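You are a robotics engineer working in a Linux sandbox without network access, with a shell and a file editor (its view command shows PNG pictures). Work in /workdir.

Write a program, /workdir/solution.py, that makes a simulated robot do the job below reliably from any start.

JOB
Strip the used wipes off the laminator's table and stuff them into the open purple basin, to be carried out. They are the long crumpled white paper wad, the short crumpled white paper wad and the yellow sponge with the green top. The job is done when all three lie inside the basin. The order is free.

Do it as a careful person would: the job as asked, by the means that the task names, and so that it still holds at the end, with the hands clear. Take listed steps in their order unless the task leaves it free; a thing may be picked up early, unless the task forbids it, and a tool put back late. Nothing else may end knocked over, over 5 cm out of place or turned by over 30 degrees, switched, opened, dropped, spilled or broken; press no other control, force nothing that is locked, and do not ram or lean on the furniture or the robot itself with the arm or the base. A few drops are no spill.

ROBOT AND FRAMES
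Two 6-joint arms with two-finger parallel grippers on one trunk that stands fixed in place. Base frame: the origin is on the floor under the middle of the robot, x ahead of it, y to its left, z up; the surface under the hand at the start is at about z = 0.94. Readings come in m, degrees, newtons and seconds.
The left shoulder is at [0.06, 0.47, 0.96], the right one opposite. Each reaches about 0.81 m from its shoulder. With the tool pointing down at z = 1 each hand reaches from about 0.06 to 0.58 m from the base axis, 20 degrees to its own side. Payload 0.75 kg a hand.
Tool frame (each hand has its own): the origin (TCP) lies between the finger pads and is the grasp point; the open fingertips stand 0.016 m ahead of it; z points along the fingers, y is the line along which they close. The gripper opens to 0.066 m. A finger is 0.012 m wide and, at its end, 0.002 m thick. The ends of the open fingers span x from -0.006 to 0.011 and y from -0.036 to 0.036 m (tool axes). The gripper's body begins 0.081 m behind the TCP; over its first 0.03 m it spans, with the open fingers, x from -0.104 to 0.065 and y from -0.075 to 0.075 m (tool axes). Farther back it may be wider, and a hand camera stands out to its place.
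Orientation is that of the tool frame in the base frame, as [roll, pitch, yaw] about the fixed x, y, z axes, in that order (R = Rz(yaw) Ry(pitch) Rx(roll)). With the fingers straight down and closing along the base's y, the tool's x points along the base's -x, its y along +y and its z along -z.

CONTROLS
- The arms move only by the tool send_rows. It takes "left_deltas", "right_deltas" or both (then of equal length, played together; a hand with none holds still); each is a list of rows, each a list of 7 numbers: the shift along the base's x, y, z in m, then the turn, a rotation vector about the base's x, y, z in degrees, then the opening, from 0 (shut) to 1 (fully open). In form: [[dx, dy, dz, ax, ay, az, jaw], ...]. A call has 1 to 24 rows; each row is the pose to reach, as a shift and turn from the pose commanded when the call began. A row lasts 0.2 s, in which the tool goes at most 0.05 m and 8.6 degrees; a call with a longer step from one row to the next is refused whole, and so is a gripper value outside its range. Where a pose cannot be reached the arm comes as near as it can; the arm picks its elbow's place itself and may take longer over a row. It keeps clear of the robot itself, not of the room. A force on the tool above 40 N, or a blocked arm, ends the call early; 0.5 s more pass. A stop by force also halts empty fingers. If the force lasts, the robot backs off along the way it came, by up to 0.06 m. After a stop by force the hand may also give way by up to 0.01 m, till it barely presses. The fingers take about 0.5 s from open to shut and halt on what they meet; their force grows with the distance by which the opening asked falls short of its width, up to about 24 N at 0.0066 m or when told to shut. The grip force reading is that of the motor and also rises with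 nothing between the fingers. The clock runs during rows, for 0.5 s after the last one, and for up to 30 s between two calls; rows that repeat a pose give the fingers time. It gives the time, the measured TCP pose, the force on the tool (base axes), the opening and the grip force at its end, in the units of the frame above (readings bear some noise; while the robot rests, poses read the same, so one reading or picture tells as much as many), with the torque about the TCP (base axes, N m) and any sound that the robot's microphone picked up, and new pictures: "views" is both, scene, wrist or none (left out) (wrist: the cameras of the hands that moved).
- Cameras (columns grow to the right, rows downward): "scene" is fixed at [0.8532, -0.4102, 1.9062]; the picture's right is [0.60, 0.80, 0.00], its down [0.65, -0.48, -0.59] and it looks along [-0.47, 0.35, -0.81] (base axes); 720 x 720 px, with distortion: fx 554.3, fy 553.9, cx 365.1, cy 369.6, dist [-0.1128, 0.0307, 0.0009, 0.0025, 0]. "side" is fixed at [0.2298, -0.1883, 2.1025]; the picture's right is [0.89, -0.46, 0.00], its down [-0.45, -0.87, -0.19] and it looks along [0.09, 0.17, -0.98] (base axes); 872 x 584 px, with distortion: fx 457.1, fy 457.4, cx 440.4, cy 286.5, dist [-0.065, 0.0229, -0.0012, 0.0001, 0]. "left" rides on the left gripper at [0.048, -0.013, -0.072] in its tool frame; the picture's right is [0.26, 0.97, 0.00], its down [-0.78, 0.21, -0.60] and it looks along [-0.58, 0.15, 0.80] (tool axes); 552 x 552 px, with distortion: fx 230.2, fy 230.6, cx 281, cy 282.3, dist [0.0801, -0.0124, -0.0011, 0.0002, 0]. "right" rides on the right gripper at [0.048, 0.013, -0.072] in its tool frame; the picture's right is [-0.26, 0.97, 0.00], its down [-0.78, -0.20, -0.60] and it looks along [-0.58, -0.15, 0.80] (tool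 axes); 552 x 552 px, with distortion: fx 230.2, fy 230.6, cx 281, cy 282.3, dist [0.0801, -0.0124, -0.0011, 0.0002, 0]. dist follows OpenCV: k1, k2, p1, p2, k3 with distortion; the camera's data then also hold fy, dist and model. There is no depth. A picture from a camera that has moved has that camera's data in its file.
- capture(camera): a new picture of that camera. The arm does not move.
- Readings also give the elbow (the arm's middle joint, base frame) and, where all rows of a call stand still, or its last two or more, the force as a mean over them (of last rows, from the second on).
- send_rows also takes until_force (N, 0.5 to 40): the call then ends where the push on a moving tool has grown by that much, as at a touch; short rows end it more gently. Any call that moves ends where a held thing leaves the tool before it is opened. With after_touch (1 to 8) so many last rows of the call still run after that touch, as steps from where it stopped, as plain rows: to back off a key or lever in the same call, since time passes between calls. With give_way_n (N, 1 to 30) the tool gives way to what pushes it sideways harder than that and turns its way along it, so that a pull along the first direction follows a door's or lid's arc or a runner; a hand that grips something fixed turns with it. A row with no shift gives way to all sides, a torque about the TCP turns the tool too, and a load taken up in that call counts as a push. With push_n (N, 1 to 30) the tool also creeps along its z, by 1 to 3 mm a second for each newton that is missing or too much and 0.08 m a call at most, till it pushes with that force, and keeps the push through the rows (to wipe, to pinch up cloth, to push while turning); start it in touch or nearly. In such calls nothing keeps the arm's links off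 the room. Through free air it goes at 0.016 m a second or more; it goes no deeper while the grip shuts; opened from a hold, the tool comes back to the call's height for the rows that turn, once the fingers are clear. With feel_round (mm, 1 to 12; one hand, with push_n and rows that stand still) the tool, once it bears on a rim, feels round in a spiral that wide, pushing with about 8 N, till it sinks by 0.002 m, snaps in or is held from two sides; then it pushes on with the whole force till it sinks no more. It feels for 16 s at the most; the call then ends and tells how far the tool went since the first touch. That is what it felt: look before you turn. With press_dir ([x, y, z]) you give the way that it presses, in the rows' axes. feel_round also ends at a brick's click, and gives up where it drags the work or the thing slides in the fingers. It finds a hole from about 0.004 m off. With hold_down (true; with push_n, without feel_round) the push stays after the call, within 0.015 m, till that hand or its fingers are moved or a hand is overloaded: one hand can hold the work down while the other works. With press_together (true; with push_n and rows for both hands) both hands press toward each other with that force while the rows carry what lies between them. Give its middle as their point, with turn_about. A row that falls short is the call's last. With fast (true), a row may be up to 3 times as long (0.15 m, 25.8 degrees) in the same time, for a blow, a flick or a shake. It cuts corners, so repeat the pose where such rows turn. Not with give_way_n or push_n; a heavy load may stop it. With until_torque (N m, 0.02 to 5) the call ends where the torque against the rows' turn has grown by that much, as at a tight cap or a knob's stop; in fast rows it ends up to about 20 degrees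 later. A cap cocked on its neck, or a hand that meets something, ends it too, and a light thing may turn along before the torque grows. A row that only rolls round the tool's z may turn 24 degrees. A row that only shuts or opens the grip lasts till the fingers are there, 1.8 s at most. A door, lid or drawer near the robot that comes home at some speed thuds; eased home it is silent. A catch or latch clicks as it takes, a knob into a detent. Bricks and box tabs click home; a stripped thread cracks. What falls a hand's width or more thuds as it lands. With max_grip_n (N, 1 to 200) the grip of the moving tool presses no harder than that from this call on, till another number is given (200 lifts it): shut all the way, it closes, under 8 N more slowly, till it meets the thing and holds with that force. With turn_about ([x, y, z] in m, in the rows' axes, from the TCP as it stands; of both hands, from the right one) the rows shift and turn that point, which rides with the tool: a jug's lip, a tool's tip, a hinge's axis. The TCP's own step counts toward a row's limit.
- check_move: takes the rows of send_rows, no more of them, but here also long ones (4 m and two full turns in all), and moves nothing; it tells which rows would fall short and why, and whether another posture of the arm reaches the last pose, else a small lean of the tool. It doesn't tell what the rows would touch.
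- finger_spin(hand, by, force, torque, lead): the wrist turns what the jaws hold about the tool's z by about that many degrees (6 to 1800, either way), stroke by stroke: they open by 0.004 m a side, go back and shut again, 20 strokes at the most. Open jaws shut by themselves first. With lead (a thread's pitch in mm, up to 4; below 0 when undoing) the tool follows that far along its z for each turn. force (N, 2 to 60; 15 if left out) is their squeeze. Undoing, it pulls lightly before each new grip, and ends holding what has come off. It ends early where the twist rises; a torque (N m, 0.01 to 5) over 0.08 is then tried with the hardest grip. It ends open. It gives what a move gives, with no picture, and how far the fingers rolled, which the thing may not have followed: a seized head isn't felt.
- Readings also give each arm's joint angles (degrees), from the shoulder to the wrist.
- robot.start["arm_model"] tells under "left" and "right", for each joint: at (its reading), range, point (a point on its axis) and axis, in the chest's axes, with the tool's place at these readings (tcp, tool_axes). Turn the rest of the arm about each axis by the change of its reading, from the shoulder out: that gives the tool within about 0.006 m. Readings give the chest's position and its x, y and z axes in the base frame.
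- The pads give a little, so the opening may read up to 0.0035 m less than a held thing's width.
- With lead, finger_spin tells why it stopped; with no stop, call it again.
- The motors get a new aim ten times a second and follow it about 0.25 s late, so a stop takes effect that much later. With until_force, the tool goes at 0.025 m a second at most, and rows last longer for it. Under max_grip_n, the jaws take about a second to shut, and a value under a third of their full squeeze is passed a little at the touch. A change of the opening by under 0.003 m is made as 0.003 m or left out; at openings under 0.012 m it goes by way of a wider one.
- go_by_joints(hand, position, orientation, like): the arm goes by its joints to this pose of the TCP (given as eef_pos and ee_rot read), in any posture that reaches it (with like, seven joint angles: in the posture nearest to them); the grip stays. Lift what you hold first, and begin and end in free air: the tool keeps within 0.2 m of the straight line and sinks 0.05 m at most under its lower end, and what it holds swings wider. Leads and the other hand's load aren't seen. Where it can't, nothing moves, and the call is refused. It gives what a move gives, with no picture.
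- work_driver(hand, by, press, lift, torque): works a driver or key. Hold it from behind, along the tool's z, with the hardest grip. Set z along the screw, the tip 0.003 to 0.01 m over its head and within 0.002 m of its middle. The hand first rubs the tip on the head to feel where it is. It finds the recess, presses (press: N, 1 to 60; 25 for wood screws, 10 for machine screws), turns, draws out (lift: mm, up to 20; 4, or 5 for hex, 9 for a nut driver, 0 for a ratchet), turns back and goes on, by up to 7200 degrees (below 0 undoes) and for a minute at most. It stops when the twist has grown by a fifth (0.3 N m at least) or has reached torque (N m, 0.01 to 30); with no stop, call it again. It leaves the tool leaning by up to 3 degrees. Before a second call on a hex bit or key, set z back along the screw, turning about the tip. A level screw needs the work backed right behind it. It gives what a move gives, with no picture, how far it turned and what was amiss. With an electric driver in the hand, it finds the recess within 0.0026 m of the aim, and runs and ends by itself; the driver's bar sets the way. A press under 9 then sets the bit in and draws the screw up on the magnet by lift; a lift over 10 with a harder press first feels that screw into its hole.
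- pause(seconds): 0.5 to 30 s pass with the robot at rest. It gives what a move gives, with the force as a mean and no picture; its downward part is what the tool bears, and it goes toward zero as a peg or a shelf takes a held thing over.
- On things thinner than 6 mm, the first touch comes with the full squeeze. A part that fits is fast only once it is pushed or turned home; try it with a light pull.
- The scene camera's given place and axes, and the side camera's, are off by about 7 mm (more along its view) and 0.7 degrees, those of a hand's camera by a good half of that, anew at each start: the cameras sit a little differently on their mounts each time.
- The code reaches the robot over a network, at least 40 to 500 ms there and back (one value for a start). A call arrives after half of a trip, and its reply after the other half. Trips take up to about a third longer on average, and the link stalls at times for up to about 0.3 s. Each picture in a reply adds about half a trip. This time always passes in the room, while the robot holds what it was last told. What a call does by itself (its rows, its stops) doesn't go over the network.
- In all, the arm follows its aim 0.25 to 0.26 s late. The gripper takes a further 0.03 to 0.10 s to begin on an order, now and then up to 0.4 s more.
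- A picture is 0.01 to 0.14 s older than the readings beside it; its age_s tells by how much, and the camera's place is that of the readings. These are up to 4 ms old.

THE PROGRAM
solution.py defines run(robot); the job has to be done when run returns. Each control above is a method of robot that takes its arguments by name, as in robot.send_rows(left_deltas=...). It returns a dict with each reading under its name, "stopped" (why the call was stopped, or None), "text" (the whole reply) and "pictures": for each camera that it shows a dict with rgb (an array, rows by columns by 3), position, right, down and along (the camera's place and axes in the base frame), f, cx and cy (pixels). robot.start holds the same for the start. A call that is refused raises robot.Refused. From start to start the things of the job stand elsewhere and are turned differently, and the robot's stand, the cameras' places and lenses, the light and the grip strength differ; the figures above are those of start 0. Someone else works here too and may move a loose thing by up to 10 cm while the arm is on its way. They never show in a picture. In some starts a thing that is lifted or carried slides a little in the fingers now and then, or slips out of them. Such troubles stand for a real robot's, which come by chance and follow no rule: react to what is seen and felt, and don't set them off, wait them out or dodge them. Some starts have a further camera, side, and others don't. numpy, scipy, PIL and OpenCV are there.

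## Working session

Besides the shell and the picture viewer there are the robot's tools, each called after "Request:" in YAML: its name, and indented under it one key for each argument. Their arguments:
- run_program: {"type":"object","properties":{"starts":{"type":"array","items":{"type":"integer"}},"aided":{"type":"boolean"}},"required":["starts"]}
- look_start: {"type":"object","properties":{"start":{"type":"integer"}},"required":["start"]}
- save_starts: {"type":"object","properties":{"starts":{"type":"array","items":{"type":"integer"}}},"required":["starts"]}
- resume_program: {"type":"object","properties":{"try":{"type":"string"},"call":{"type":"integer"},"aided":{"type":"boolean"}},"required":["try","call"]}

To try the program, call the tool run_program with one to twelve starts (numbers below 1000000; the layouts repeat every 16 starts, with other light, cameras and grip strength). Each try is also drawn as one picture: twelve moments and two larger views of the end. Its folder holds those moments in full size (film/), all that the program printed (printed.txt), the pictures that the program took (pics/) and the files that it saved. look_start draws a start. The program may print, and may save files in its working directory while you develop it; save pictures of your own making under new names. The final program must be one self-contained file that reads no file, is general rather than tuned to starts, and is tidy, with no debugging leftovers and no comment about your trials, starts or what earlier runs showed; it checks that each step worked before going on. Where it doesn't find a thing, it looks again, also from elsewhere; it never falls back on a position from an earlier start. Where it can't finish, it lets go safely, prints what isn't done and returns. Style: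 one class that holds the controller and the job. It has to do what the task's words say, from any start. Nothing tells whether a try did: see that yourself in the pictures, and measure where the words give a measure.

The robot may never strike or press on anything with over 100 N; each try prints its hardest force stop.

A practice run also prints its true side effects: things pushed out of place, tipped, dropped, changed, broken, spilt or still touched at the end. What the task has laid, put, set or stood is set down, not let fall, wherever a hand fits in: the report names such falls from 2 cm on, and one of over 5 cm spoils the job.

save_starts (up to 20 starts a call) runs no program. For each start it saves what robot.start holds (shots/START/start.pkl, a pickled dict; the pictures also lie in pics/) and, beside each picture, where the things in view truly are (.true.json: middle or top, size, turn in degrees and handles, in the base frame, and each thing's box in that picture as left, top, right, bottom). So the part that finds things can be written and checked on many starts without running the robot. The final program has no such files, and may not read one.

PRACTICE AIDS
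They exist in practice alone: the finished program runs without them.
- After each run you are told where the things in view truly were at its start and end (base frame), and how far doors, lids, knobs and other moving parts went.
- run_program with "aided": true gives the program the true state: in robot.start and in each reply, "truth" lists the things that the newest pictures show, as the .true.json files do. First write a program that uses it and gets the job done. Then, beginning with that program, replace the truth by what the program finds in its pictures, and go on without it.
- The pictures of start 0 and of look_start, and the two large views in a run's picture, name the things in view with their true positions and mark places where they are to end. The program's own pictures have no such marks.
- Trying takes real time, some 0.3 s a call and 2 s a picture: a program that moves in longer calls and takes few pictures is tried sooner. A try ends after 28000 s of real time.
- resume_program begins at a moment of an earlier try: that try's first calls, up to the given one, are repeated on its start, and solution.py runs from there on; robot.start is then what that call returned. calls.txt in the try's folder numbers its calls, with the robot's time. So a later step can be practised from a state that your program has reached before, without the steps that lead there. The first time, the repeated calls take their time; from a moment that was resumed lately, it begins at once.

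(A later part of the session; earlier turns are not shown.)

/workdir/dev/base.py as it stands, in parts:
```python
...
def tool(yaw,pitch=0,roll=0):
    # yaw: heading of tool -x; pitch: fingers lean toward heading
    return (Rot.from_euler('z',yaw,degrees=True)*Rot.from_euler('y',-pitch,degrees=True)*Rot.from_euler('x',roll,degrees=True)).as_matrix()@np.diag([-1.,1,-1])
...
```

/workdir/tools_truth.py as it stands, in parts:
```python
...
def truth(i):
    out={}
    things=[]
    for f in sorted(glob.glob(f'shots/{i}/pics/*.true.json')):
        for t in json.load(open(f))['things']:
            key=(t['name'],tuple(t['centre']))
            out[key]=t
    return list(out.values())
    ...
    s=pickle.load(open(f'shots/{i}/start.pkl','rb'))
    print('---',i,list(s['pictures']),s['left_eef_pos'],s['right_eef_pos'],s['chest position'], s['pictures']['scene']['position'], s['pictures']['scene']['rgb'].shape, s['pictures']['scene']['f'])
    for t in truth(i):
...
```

```bash
cd /workdir; cat > dev/core.py <<'E'
"""Strips the used wipes off the laminator's table and lays them into the purple basin.

The fixed cameras give the rough layout. Each hand then measures its own camera and the basin,
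lines up on a wipe by sight, carries it on a path planned clear of the basin and of the pile of
sheets, lowers it and looks into the basin to see that it has arrived.
"""
from types import SimpleNamespace as Record

import cv2
import numpy as np
from scipy.optimize import least_squares
from scipy.spatial import ConvexHull
from scipy.spatial.transform import Rotation

# The room, in metres. A wipe's sizes are (length, width, height) for each way in which it can lie.
TABLE = 0.94
PILE_TOP = 1.17
FLOOR_RADIUS, MOUTH_RADIUS, RIM_RADIUS = 0.115, 0.160, 0.174
FLOOR_HEIGHT, RIM_HEIGHT = 0.004, 0.126
WIPES = {
    "long wad": Record(colour="white", sizes=[(0.223, 0.054, 0.044)], boxy=False),
    "short wad": Record(colour="white", sizes=[(0.122, 0.060, 0.042)], boxy=False),
    "sponge": Record(colour="green", sizes=[(0.090, 0.060, 0.032), (0.090, 0.032, 0.060)], boxy=True),
}

# The arms. Joints: waist, shoulder, elbow, forearm roll, wrist pitch, wrist roll.
SHOULDERS = {"left": np.array([0.06, 0.47, 0.96]), "right": np.array([0.06, -0.47, 0.96])}
UPPER_ARM, FOREARM, WRIST_TO_TCP = 0.3059, 0.300, 0.200
JOINT_LOW = np.radians([-100, -150, 27, -110, 20, -160])
JOINT_HIGH = np.radians([100, -14, 155, 110, 120, 160])
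EASY_ELBOW = np.radians(42)
# How far the command has to lead each joint against friction, going down and going up in angle.
LEAD_DOWN = np.radians([-0.25, -1.4, -0.8, -0.35, -0.45, -0.25])
LEAD_UP = np.radians([0.25, 0.3, 0.4, 0.35, 0.35, 0.25])
CHAIN_TO_TOOL = np.array([[0.0, 0.0, 1.0], [0.0, 1.0, 0.0], [-1.0, 0.0, 0.0]])
TOOL_DOWN = np.diag([-1.0, 1.0, -1.0])
GRIP_FORCE = 16
EMPTY_OPENING = 0.004

# The open hand as balls (x, y, z, radius) in the tool frame, the fingers first; then balls
# (distance from the wrist, radius) along the forearm.
FINGER_BALLS = 6
HAND_BALLS = np.array(
    [[x, side * y, z, r] for x, y, z, r in
     [(0.005, 0.035, 0.011, 0.005), (0.004, 0.039, -0.005, 0.011), (0.002, 0.046, -0.026, 0.017),
      (0.0, 0.052, -0.050, 0.024), (0.0, 0.048, -0.078, 0.030), (0.0, 0.036, -0.105, 0.030)]
     for side in (-1, 1)]
    + [[0.0, 0.0, -0.09, 0.034], [0.0, 0.0, -0.125, 0.033], [0.0, 0.0, -0.16, 0.032], [0.0, 0.0, -0.2, 0.033],
       [-0.083, 0.0, -0.107, 0.032], [0.053, 0.011, -0.081, 0.014], [0.053, -0.011, -0.081, 0.014]])
FOREARM_BALLS = np.array([[0.05, 0.034], [0.10, 0.042], [0.15, 0.034], [0.21, 0.030], [0.28, 0.038]])
# The end of the open finger on the tool's +y side.
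FINGER_END = np.array([[x, y, z] for xs, ys, z in [((-0.0003, 0.0100), (0.0332, 0.0347), 0.016),
                                                   ((-0.0058, 0.0153), (0.0332, 0.0563), -0.020)]
                       for x in xs for y in ys])


class Setback(Exception):
    """A step did not work; the job takes a fresh look and goes on."""


def turn(axis, angle):
    """Rotation matrices about a coordinate axis."""
    angle = np.asarray(angle, float)
    a, b = (axis + 1) % 3, (axis + 2) % 3
    matrix = np.zeros(angle.shape + (3, 3))
    matrix[..., axis, axis] = 1
    matrix[..., a, a] = matrix[..., b, b] = np.cos(angle)
    matrix[..., b, a] = np.sin(angle)
    matrix[..., a, b] = -matrix[..., b, a]
    return matrix


def attitude(heading, pitch=0.0, roll=0.0):
    """Tool axes with the fingers down, leant toward the heading by pitch and sideways by roll."""
    return turn(2, heading) @ turn(1, -np.asarray(pitch)) @ turn(0, roll) @ TOOL_DOWN


def forward(hand, joints):
    """TCP, tool axes and elbow for joint angles."""
    q = np.moveaxis(joints, -1, 0)
    frame = turn(2, q[0]) @ turn(1, q[1])
    elbow = SHOULDERS[hand] + UPPER_ARM * frame[..., 0]
    frame = frame @ turn(1, q[2])
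    wrist = elbow + FOREARM * frame[..., 0]
    axes = frame @ turn(0, q[3]) @ turn(1, q[4]) @ turn(0, q[5]) @ CHAIN_TO_TOOL
    return wrist + WRIST_TO_TCP * axes[..., 2], axes, elbow


def inverse(hand, tcp, axes):
    """Elbow-up joint angles for a tool pose; out of reach, the elbow's angle comes out negative."""
    x, y, z = np.moveaxis(tcp - WRIST_TO_TCP * axes[..., 2] - SHOULDERS[hand], -1, 0)
    cosine = (x * x + y * y + z * z - UPPER_ARM ** 2 - FOREARM ** 2) / (2 * UPPER_ARM * FOREARM)
    elbow = np.arccos(np.clip(cosine, -1, 1))
    waist = np.arctan2(y, x)
    shoulder = -np.arctan2(z, np.hypot(x, y)) - np.arctan2(FOREARM * np.sin(elbow), UPPER_ARM + FOREARM * np.cos(elbow))
    m = np.swapaxes(turn(2, waist) @ turn(1, shoulder + elbow), -1, -2) @ axes @ CHAIN_TO_TOOL.T
    return np.stack([waist, shoulder, elbow - np.maximum(cosine - 1, 0), np.arctan2(m[..., 1, 0], -m[..., 2, 0]),
                     np.arccos(np.clip(m[..., 0, 0], -1, 1)), np.arctan2(m[..., 0, 1], m[..., 0, 2])], -1)


def strain(joints):
    """Cost of postures near the joints' ends. A stretched arm reads its own friction as a high force."""
    beyond = np.maximum(JOINT_LOW - joints, 0) + np.maximum(joints - JOINT_HIGH, 0)
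    return 200 * beyond.sum(-1) + 25 * np.maximum(EASY_ELBOW - joints[..., 2], 0) ** 2


def body(hand, joints, load=None):
    """Centres and radii of the balls that cover the hand, the forearm and, last, what the hand holds."""
    tcp, axes, elbow = forward(hand, joints)
    wrist = tcp - WRIST_TO_TCP * axes[..., 2]
    load = np.zeros((0, 4)) if load is None else load
    in_hand, in_load = (tcp[..., None, :] + b[:, :3] @ np.swapaxes(axes, -1, -2) for b in (HAND_BALLS, load))
    in_arm = wrist[..., None, :] + (elbow - wrist)[..., None, :] * FOREARM_BALLS[:, :1] / FOREARM
    return np.concatenate([in_hand, in_arm, in_load], -2), np.r_[HAND_BALLS[:, 3], FOREARM_BALLS[:, 1], load[:, 3]]


def wipe_balls(wipe):
    """Balls (x, y, z, radius) that fill a wipe where it lies."""
    length, width, height = wipe.size
    radius = min(width, height) / 2
    along = np.linspace(-1, 1, int(length / 0.028) + 1) * (length / 2 - 0.7 * radius)
    spots = np.array([[a, side * (width / 2 - radius), side * max(height - width, 0) / 2]
                      for a in along for side in ((-1, 1) if wipe.boxy else (0,))])
    return np.c_[wipe.centre + spots @ turn(2, wipe.yaw).T, np.full(len(spots), radius)]


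def wipe_hull(size, boxy):
    """Points on a wipe's surface about its middle: a box with round corners, or a plump spindle."""
    half = np.array(size) / 2
    angles = np.linspace(0, 2 * np.pi, 16, endpoint=False) + np.pi / 16
    ring = np.c_[np.cos(angles), np.sin(angles)]
    if boxy:
        outline = np.sign(ring) * (half[:2] - 0.007) + 0.007 * ring
        return np.array([[x, y, z] for x, y in outline for z in (-half[2], half[2])])
    along = np.sin(np.linspace(-np.pi / 2, np.pi / 2, 13))
    return np.array([[a, *(point * (1 - abs(a) ** 2.4) ** 0.5)] for a in along for point in ring]) * half


def project(view, points):
    """Pixels of base-frame points; points behind the lens land far outside the picture."""
    local = (points - view.lens) @ view.axes
    x, y = np.moveaxis(local[..., :2] / np.maximum(local[..., 2:], 1e-3), -1, 0)
    k1, k2, p1, p2, k3 = view.dist
    r2 = np.minimum(x * x + y * y, 3.0)
    gain = 1 + r2 * (k1 + r2 * (k2 + r2 * k3))
    bent = np.stack([x * gain, y * gain], -1)
    bent += (r2 < 3.0)[..., None] * np.stack([2 * p1 * x * y + p2 * (r2 + 2 * x * x),
                                              2 * p2 * x * y + p1 * (r2 + 2 * y * y)], -1)
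    return np.where(local[..., 2:] > 0, bent * view.matrix.diagonal()[:2] + view.matrix[:2, 2], -1e4)


def rays(view, pixels):
    """Base-frame directions through pixels."""
    flat = cv2.undistortPoints(np.asarray(pixels, float).reshape(-1, 1, 2), view.matrix, view.dist)[:, 0]
    return np.c_[flat, np.ones(len(flat))] @ view.axes.T


def sample(view, image, points, hidden):
    """An image's values at base-frame points, NaN where they can't be seen."""
    u, v = np.moveaxis(np.rint(project(view, points)).astype(int), -1, 0)
    rows, columns = np.clip(v, 0, image.shape[0] - 1), np.clip(u, 0, image.shape[1] - 1)
    return np.where((rows == v) & (columns == u) & ~hidden[rows, columns], image[rows, columns], np.nan)


def silhouette(view, points):
    """The pixels that the convex hull of base-frame points covers."""
    mask = np.zeros(view.hidden.shape, np.uint8)
    cv2.fillConvexPoly(mask, cv2.convexHull(np.clip(project(view, points), -2e4, 2e4).astype(np.int32)), 1)
    return mask > 0


def disc(radius):
    return cv2.getStructuringElement(cv2.MORPH_ELLIPSE, (2 * int(radius) + 1,) * 2)


def grow(mask, radius):
    return cv2.dilate(mask.astype(np.uint8), disc(radius)) > 0


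def edge_pixels(mask, hidden):
    """Points on a mask's outer edge, without those at hidden parts or at the picture's border."""
    doubled = cv2.resize(mask.astype(np.uint8), None, fx=2, fy=2, interpolation=cv2.INTER_NEAREST)
    contours = cv2.findContours(doubled, cv2.RETR_EXTERNAL, cv2.CHAIN_APPROX_NONE)[0]
    points = np.concatenate([np.zeros((0, 2), int)] + [contour[::4, 0] for contour in contours])
    blocked = hidden.copy()
    blocked[[0, -1]] = blocked[:, [0, -1]] = True
    return points[~grow(blocked, 3)[points[:, 1] // 2, points[:, 0] // 2]] / 2 - 0.25


def outline_error(directions, points):
    """How far rays from the origin pass outside the convex hull of points, in metres."""
    middle = points.mean(0)
    distance = np.linalg.norm(middle)
    across = np.linalg.svd(middle[None])[2][1:].T * distance
    sides = ConvexHull(points @ across / (points @ middle)[:, None]).equations
    flat = directions @ across / np.maximum(directions @ middle, 1e-6)[:, None]
    return (flat @ sides[:, :2].T + sides[:, 2]).max(1) * distance


def fit(errors, spread, noise):
    """Robust fit of offsets expected within about the spread; gives them and the share of errors that fit."""
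    spread = np.asarray(spread, float)
    found = np.zeros(len(spread))
    for scale in (4 * noise, noise):
        def residuals(units):
            error = errors(units * spread) / scale
            return np.r_[np.sign(error) * np.sqrt(np.log1p(error ** 2) * 60 / len(error)), units]
        found = least_squares(residuals, found, max_nfev=25, ftol=1e-4).x
    return found * spread, np.mean(np.abs(errors(found * spread)) < 2.5 * noise)


def grid(xs, ys, z):
    return np.stack(np.broadcast_arrays(xs[:, None], ys[None, :], z), -1)


def contrast_map(plan, size, yaw, cell):
    """For each cell of a plan view: how well a wipe that lay there at this yaw would stand out all round."""
    half = np.array(size[:2]) / 2
    inner = [np.array([[a + da, b] for da in (-0.13, 0.13) for b in (-0.3, 0.3)]) * half for a in (-0.55, 0, 0.55)]
    outer = [np.c_[np.cos(angles), np.sin(angles)] * (half + 0.028)
             for angles in np.radians(np.arange(0, 360, 45)[:, None] + [-14, 0, 14])]
    margin = int((half[0] + 0.03) / cell) + 1
    padded = np.pad(plan, margin, constant_values=np.nan)

    def level(points):
        steps = np.rint(points @ turn(2, yaw)[:2, :2].T / cell).astype(int) + margin
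        return np.mean([padded[i:i + plan.shape[0], j:j + plan.shape[1]] for i, j in steps], 0)

    inside, around = np.array([level(p) for p in inner]), np.array([level(p) for p in outer])
    seen = (np.isfinite(inside).sum(0) >= 2) & (np.isfinite(around).sum(0) >= 5)
    wipe = np.where(seen, np.fmin.reduce(inside), 0)
    around = np.sort(np.nan_to_num(around, nan=-9), 0)
    ground = (2 * around[-3] + around[-1]) / 3
    return np.where(seen, (wipe - ground) * (0.4 + 0.2 * np.isfinite(inside).sum(0)), 0), (wipe + around[-4]) / 2


class WipeClearer:
    def __init__(self, robot):
        self.robot = robot
        self.reply = robot.start
        self.random = np.random.default_rng(0)
        self.arms = {hand: Record(home=self.joints(hand), lead=np.zeros(6), jaw=1.0, load=None, lens_shift=None)
                     for hand in SHOULDERS}
        self.fixed_shift = {name: np.zeros(3) for name in robot.start["pictures"] if name not in SHOULDERS}
        self.basin = None
        self.pile = None
        self.filling = np.zeros((0, 4))
        self.wipes = {}
        self.stowed = set()

    # Readings and pictures

    def pose(self, hand):
        axes = Rotation.from_euler("xyz", self.reply[hand + "_ee_rot"], degrees=True).as_matrix()
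        return np.array(self.reply[hand + "_eef_pos"], float), axes

    def joints(self, hand):
        return inverse(hand, *self.pose(hand))

    def capture(self, name):
        return self.view(name, self.robot.capture(camera=name)["pictures"][name])

    def view(self, name, picture):
        """A picture with its camera, its colour measures and the parts of it that the robot hides."""
        red, green, blue = np.moveaxis(np.log(cv2.GaussianBlur(picture["rgb"].astype(np.float32), (0, 0), 0.9) + 6), -1, 0)
        low, high = np.minimum(np.minimum(red, green), blue), np.maximum(np.maximum(red, green), blue)
        view = Record(
            name=name, lens=np.array(picture["position"], float),
            axes=np.array([picture["right"], picture["down"], picture["along"]], float).T,
            matrix=np.array([[picture["f"], 0, picture["cx"]], [0, picture.get("fy", picture["f"]), picture["cy"]], [0, 0, 1]]),
            dist=np.array(picture.get("dist", np.zeros(5)), float), red=red,
            colours={"white": low - np.maximum(high - low - 0.15, 0), "green": np.maximum(2 * green - red - blue, 0.1)},
            purple=np.minimum(red - 0.15, blue) - green > 0.18, hidden=np.zeros(red.shape, bool))
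        if name in SHOULDERS:
            view.tcp, view.tool = self.pose(name)
            shift = self.arms[name].lens_shift
            view.lens += 0 if shift is None else view.tool @ shift
            finger = np.r_[FINGER_END, [[x, y, -0.06] for x in (-0.03, 0.022) for y in (0.0332, 0.08)]]
            for side in (-1, 1):
                view.hidden |= silhouette(view, view.tcp + finger * [1, side, 1] @ view.tool.T)
            view.hidden = grow(view.hidden, 16 if shift is None else 4)
        else:
            view.lens += self.fixed_shift[name]
        mask = np.zeros(red.shape, np.uint8)
        for hand in set(SHOULDERS) - {name}:
            centres, radii = body(hand, self.joints(hand), self.arms[hand].load)
            upper_arm = np.linspace(SHOULDERS[hand], forward(hand, self.joints(hand))[2], 8)
            for centre, radius in zip(np.r_[centres, upper_arm], np.r_[radii, np.full(8, 0.03)]):
                depth = (centre - view.lens) @ view.axes[:, 2]
                if depth > 0.1:
                    pixel = tuple(int(value) for value in project(view, centre))
                    cv2.circle(mask, pixel, int((radius + 0.015) * picture["f"] / depth), 1, -1)
        view.hidden |= mask > 0
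        return view

    # Finding things

    def measure_lens(self, view):
        """Where a hand's camera really sits on its mount, from the fingertips seen against the basin."""
        edges = edge_pixels(view.purple, np.zeros_like(view.hidden))
        lens = (view.lens - view.tcp) @ view.tool
        fingers = []
        for side in (-1, 1):
            tip = project(view, view.tcp + view.tool @ [0.005, side * 0.033, 0.016])
            near = edges[np.linalg.norm(edges - tip, axis=1) < 45]
            if len(near) < 25:
                return None
            fingers.append((rays(view, near) @ view.tool, FINGER_END * [1, side, 1] - lens))
        shift, share = fit(lambda v: np.concatenate([outline_error(d, points - v) for d, points in fingers]),
                           [0.005, 0.005, 0.005], 0.0005)
        return shift if share > 0.55 else None

    def see_basin(self, view):
        """The middle of the basin's foot as one picture shows it, and how much of the rim bears that out."""
        count, labels, stats, middles = cv2.connectedComponentsWithStats(view.purple.astype(np.uint8))
        if count < 2 or stats[1:, 4].max() < 1500:
            return None
        mask = np.isin(labels, 1 + np.flatnonzero(stats[1:, 4] > 0.08 * stats[1:, 4].max()))
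        hull = np.zeros(mask.shape, np.uint8)
        cv2.fillConvexPoly(hull, cv2.convexHull(cv2.findNonZero(mask.astype(np.uint8))), 1)
        edges = edge_pixels(mask, view.hidden | (cv2.erode(hull, disc(8)) > 0))
        if len(edges) < 40:
            return None
        directions = rays(view, edges)
        angles = np.linspace(0, 2 * np.pi, 60, endpoint=False)
        shape = np.array([[r * np.cos(a), r * np.sin(a), z] for a in angles
                          for r, z in ((RIM_RADIUS, RIM_HEIGHT), (FLOOR_RADIUS + 0.004, 0))])
        on_hand = view.name in SHOULDERS
        if on_hand and self.basin is not None:
            guess, pivot = np.r_[self.basin[:2], TABLE], view.tcp
        else:
            ray = rays(view, np.argwhere(hull).mean(0)[::-1])[0]
            guess = view.lens + ray * (TABLE + 0.8 * RIM_HEIGHT - view.lens[2]) / ray[2]
            guess[2], pivot = TABLE, view.tcp if on_hand else view.lens

        def errors(v):
            lean = Rotation.from_rotvec([v[3], v[4], 0]).as_matrix()
            return outline_error(directions @ lean.T, shape + guess + v[:3] - pivot - lean @ (view.lens - pivot))

        offsets, share = fit(errors, [0.1, 0.1, 0.008, 0.06, 0.06] if on_hand else [0.1, 0.1, 0.002, 1e-4, 1e-4], 0.002)
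        span = np.linalg.norm(np.ptp(edges, axis=0)) and np.count_nonzero(hull) ** 0.5
        return Record(foot=guess + offsets[:3], lean=offsets[3:], weight=share * min(len(edges) / span, 1.5))

    def covered(self, view):
        """Pixels in which the table can't be seen: behind the robot, or behind or in the basin."""
        basin = np.zeros(view.hidden.shape, np.uint8)
        count, labels, stats, _ = cv2.connectedComponentsWithStats(view.purple.astype(np.uint8))
        parts = np.isin(labels, 1 + np.flatnonzero(stats[1:, 4] > 400))
        if parts.any():
            cv2.fillConvexPoly(basin, cv2.convexHull(cv2.findNonZero(parts.astype(np.uint8))), 1)
        return view.hidden | (basin > 0)

    def spot(self, view, name, near=None):
        """Places on the table where a picture shows something like the named wipe, the clearest first."""
        kind, cell, hidden = WIPES[name], 0.005, self.covered(view)
        if near is None:
            xs, ys = np.arange(0.1, 0.98, cell), np.arange(-0.85, 0.8, cell)
        else:
            xs, ys = (np.arange(-0.28, 0.28, cell) + value for value in near[:2])
        found = []
        for size in kind.sizes:
            cells = grid(xs, ys, TABLE + size[2] / 2)
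            plan = sample(view, cv2.GaussianBlur(view.colours[kind.colour], (0, 0), 1.0), cells, hidden).astype(np.float32)
            allowed = np.any([np.linalg.norm(cells - s, axis=-1) < 0.78 for s in SHOULDERS.values()], 0) & (cells[..., 0] > 0.24)
            if near is not None:
                allowed &= np.linalg.norm(cells[..., :2] - near[:2], axis=-1) < 0.15
            if self.pile is not None:
                allowed &= (cells[..., 1] < self.pile[1]) | (cells[..., 0] < self.pile[0])
            yaws = np.radians(np.arange(0, 180, 10))
            scores, levels = (np.array(maps) for maps in zip(*[contrast_map(plan, size, yaw, cell) for yaw in yaws]))
            scores = np.array([cv2.blur(score.astype(np.float32), (3, 3)) for score in scores]) * allowed
            for _ in range(3):
                k, i, j = np.unravel_index(scores.argmax(), scores.shape)
                if scores[k, i, j] < 0.2:
                    break
                rough = Record(name=name, boxy=kind.boxy, size=size, centre=cells[i, j], yaw=yaws[k],
                               contrast=scores[k, i, j], level=levels[k, i, j])
                found.append(self.trace(view, rough, hidden))
                scores[:, np.linalg.norm(cells - cells[i, j], axis=-1) < size[0] / 2 + 0.02] = 0
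        return sorted((wipe for wipe in found if wipe is not None), key=lambda wipe: -wipe.score)

    def trace(self, view, wipe, hidden):
        """Fits a wipe's shape to its outline in a picture, starting from where it is thought to lie."""
        shape = wipe_hull(wipe.size, wipe.boxy)
        points = wipe.centre + shape @ turn(2, wipe.yaw).T
        pixels_per_m = view.matrix[0, 0] / np.linalg.norm(wipe.centre - view.lens)
        mask = (view.colours[WIPES[wipe.name].colour] > wipe.level) & ~hidden
        mask = cv2.morphologyEx(mask.astype(np.uint8), cv2.MORPH_CLOSE, disc(0.0015 * pixels_per_m))
        mask = cv2.morphologyEx(mask, cv2.MORPH_OPEN, disc(max(0.002 * pixels_per_m, 1)))
        region = silhouette(view, wipe.centre + shape * (1 + 0.05 / np.array(wipe.size)) @ turn(2, wipe.yaw).T)
        labels = cv2.connectedComponents(mask * region)[1]
        overlap = np.bincount(labels[silhouette(view, points)], minlength=2)[1:]
        edges = edge_pixels(labels == 1 + overlap.argmax(), hidden)
        if overlap.max() < 20 or len(edges) < 15:
            return None
        directions = rays(view, edges[::len(edges) // 200 + 1])
        on_hand = view.name in SHOULDERS
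        pivot = view.tcp if on_hand else view.lens

        def errors(v):
            lean = Rotation.from_rotvec([v[4], v[5], 0]).as_matrix()
            placed = wipe.centre + v[:3] + shape @ turn(2, wipe.yaw + v[3]).T
            return outline_error(directions @ lean.T, placed - pivot - lean @ (view.lens - pivot))

        sharp = on_hand and wipe.boxy
        offsets, share = fit(errors, [0.03, 0.03, 0.008 if sharp else 1e-4, 0.4] + [0.05 if sharp else 1e-4] * 2,
                             0.0012 if sharp else 0.003)
        if share < 0.5:
            return None
        return Record(**{**vars(wipe), "centre": wipe.centre + offsets[:3], "yaw": wipe.yaw + offsets[3],
                         "score": wipe.contrast * share ** 2, "share": share, "lean": offsets[4:]})

    def see_wipes(self, view, names, near=None):
        """What one picture shows of the named wipes. A part of one wad doesn't count as the other."""
        colours = {WIPES[name].colour for name in names}
        found = [wipe for name, kind in WIPES.items() if kind.colour in colours and name not in self.stowed
                 for wipe in self.spot(view, name, near)]
        kept = []
        for wipe in sorted(found, key=lambda wipe: -wipe.score):
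            if all(np.linalg.norm(wipe_balls(other)[:, :2] - wipe.centre[:2], axis=1).min() > 0.03 for other in kept):
                kept.append(wipe)
        return [wipe for wipe in kept if wipe.name in names]

    def see_pile(self, views):
        """The corner (x, y) of the pile of sheets before the left arm: where no view sees through to the dark mat."""
        xs, ys = np.arange(0.3, 0.86, 0.01), np.arange(0.28, 0.8, 0.01)
        columns = np.stack([grid(xs, ys, z) for z in np.linspace(TABLE + 0.015, PILE_TOP - 0.025, 12)])
        free, solid = np.zeros(columns.shape[1:3], bool), 0
        for view in views:
            hidden = self.covered(view)
            mat = sample(view, view.red, grid(xs[15:], np.arange(0.1, 0.42, 0.01), TABLE), hidden)
            if np.isfinite(mat).sum() > 50:
                above = sample(view, cv2.GaussianBlur(view.red, (0, 0), 1.5), columns, hidden) - np.nanpercentile(mat, 40)
                free |= (above < 0.35).any(0)
                solid = solid + (above >= 0.35).sum(0)
        count, labels, stats, _ = cv2.connectedComponentsWithStats((~free & (solid >= 3)).astype(np.uint8), connectivity=4)
        if count < 2 or stats[1:, 4].max() < 30:
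            return None
        pile = labels == 1 + stats[1:, 4].argmax()
        return np.percentile(ys[pile.argmax(1)[pile.any(1)]], 25)


def run(robot):
    WipeClearer(robot).work()
E
cat > dev/t_perc.py <<'E'
import pickle,sys,glob,time; sys.path.insert(0,'dev'); sys.path.insert(0,'.')
from core import *
from tools_truth import truth
from multiprocessing import Pool
np.set_printoptions(precision=3,suppress=True,linewidth=200)
ids=sorted(int(p.split('/')[1]) for p in glob.glob('shots/*'))
def true_things(i):
    o={}
    for t in truth(i%16):
        if t['name']=='sponge':
            c=np.array(t['corners']); a=c[1]-c[0]; b=c[2]-c[1]
            if np.linalg.norm(a)<np.linalg.norm(b): a=b
            o['sponge']=(np.array(t['centre']),np.arctan2(a[1],a[0]))
        if t['name']=='crumpled paper wad': o['long wad' if t['size'][0]>.2 else 'short wad']=(np.array(t['centre']),np.radians(t['yaw']))
        if t['name']=='purple plastic basin': o['basin']=np.array(t['centre'])
        if t['name']=='paper slip': o['pile']=np.array(t['centre'][:2])-[0.359,0.588]+[0.412,0.455]
    return o
def one(i):
    cv2.setNumThreads(1)
    s=pickle.load(open(f'shots/{i}/start.pkl','rb')); T=true_things(i); out=[]
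    for cn in('scene','side'):
        w=WipeClearer(Record(start=s)); t0=time.process_time()
        v=w.view(cn,s['pictures'][cn]); b=w.see_basin(v); w.basin=b.foot
        p=w.see_pile([v]); r=dict(i=i,cam=cn,basin=np.r_[(b.foot-T['basin'])[:2],b.weight],pile=np.nan if p is None else np.ravel(p)[-1]-T['pile'][1])
        if p is not None: w.pile=np.array([T['pile'][0]-.05,np.ravel(p)[-1]])
        F=w.see_wipes(v,list(WIPES)); r['t']=time.process_time()-t0
        for n in WIPES:
            good=[f for f in F if f.name==n and np.linalg.norm(f.centre[:2]-T[n][0][:2])<.06]; bad=[f for f in F if f.name==n and np.linalg.norm(f.centre[:2]-T[n][0][:2])>=.06]
            r[n]=np.r_[(good[0].centre-T[n][0])[:2],np.degrees((good[0].yaw-T[n][1]+np.pi/2)%np.pi-np.pi/2),good[0].score,good[0].share,good[0].size[1]] if good else None
            r[n+'bad']=[(f.centre[:2].round(2).tolist(),round(float(f.score),2)) for f in bad]
        out.append(r)
    return out
if __name__=='__main__':
    R=sum(Pool(2).map(one,ids),[])
    print('time',np.mean([r['t'] for r in R]))
    print('basin',*np.percentile([r['basin'] for r in R],[0,16,50,84,100],axis=0).T)
    print('pile',np.nanpercentile([r['pile'] for r in R],[0,5,16,50,84,95,100]),[(r['i'],r['cam'],round(r['pile'],3)) for r in R if not -.05<r['pile']<.02])
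    for n in WIPES:
        print(n,*np.percentile([r[n] for r in R if r[n] is not None],[0,5,50,95,100],axis=0).T,sep='\n   ')
        print('  missed',[(r['i'],r['cam']) for r in R if r[n] is None]); B=[(r['i'],r['cam'],*b) for r in R for b in r[n+'bad']]; print('  false',len(B),sorted(B,key=lambda b:-b[3])[:8])
E
OMP_NUM_THREADS=1 python3 dev/t_perc.py
```

```text
time 1.2149091988571428
basin [-0.019 -0.008 -0.001  0.007  0.021] [-0.021 -0.007  0.     0.006  0.025] [0.683 1.276 1.495 1.5   1.5  ]
pile [-0.015 -0.015 -0.005  0.005  0.015  0.015  0.025] [(25, 'scene', np.float64(0.025)), (26, 'scene', np.float64(0.025)), (35, 'side', np.float64(0.025)), (700006, 'scene', np.float64(0.025)), (800007, 'scene', nan)]
long wad
   [-0.022 -0.015  0.001  0.015  0.021]
   [-0.024 -0.017 -0.003  0.01   0.019]
   [-2.41  -1.194  0.036  1.495  3.153]
   [0.339 0.789 1.008 1.173 1.235]
   [0.601 0.887 0.935 0.964 0.987]
   [0.054 0.054 0.054 0.054 0.054]
  missed [(5, 'scene')]
  false 90 [(7, 'scene', [0.36, 0.59], 0.96), (23, 'scene', [0.35, 0.57], 0.86), (24, 'scene', [0.57, -0.8], 0.66), (24, 'scene', [0.62, -0.69], 0.62), (26, 'side', [0.28, 0.1], 0.62), (44, 'scene', [0.25, 0.5], 0.56), (45, 'side', [0.3, 0.44], 0.55), (27, 'scene', [0.43, 0.3], 0.54)]
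short wad
   [-0.028 -0.017 -0.001  0.014  0.02 ]
   [-0.027 -0.014 -0.     0.011  0.02 ]
   [-0.887 -0.206  2.781  5.315  6.433]
   [0.232 0.589 0.972 1.324 1.39 ]
   [0.63  0.775 0.977 1.    1.   ]
   [0.06 0.06 0.06 0.06 0.06]
  missed [(5, 'scene'), (27, 'scene'), (1000, 'side'), (60005, 'side'), (800007, 'scene')]
  false 41 [(700006, 'side', [0.79, -0.22], 0.68), (15, 'scene', [0.8, -0.27], 0.65), (5, 'scene', [0.28, -0.77], 0.57), (31, 'scene', [0.78, -0.23], 0.54), (10, 'side', [0.28, 0.48], 0.52), (19, 'scene', [0.29, 0.51], 0.5), (46, 'side', [0.28, 0.2], 0.49), (20, 'scene', [0.31, -0.07], 0.47)]
sponge
   [-0.026 -0.017 -0.001  0.012  0.023]
   [-0.025 -0.017 -0.003  0.012  0.029]
   [-7.083 -2.008  0.106  2.312 68.081]
   [0.182 0.342 0.727 0.806 0.818]
   [0.81  0.977 1.    1.    1.   ]
   [0.032 0.06  0.06  0.06  0.06 ]
  missed [(24, 'scene'), (44, 'scene')]
  false 194 [(40, 'side', [0.4, 0.18], 0.67), (8, 'side', [0.39, 0.16], 0.57), (1000, 'side', [0.41, 0.18], 0.56), (20, 'side', [0.45, 0.14], 0.55), (32, 'side', [0.4, 0.1], 0.49), (35, 'side', [0.39, 0.1], 0.47), (2, 'side', [0.39, 0.22], 0.43), (19, 'side', [0.4, 0.07], 0.41)]
```

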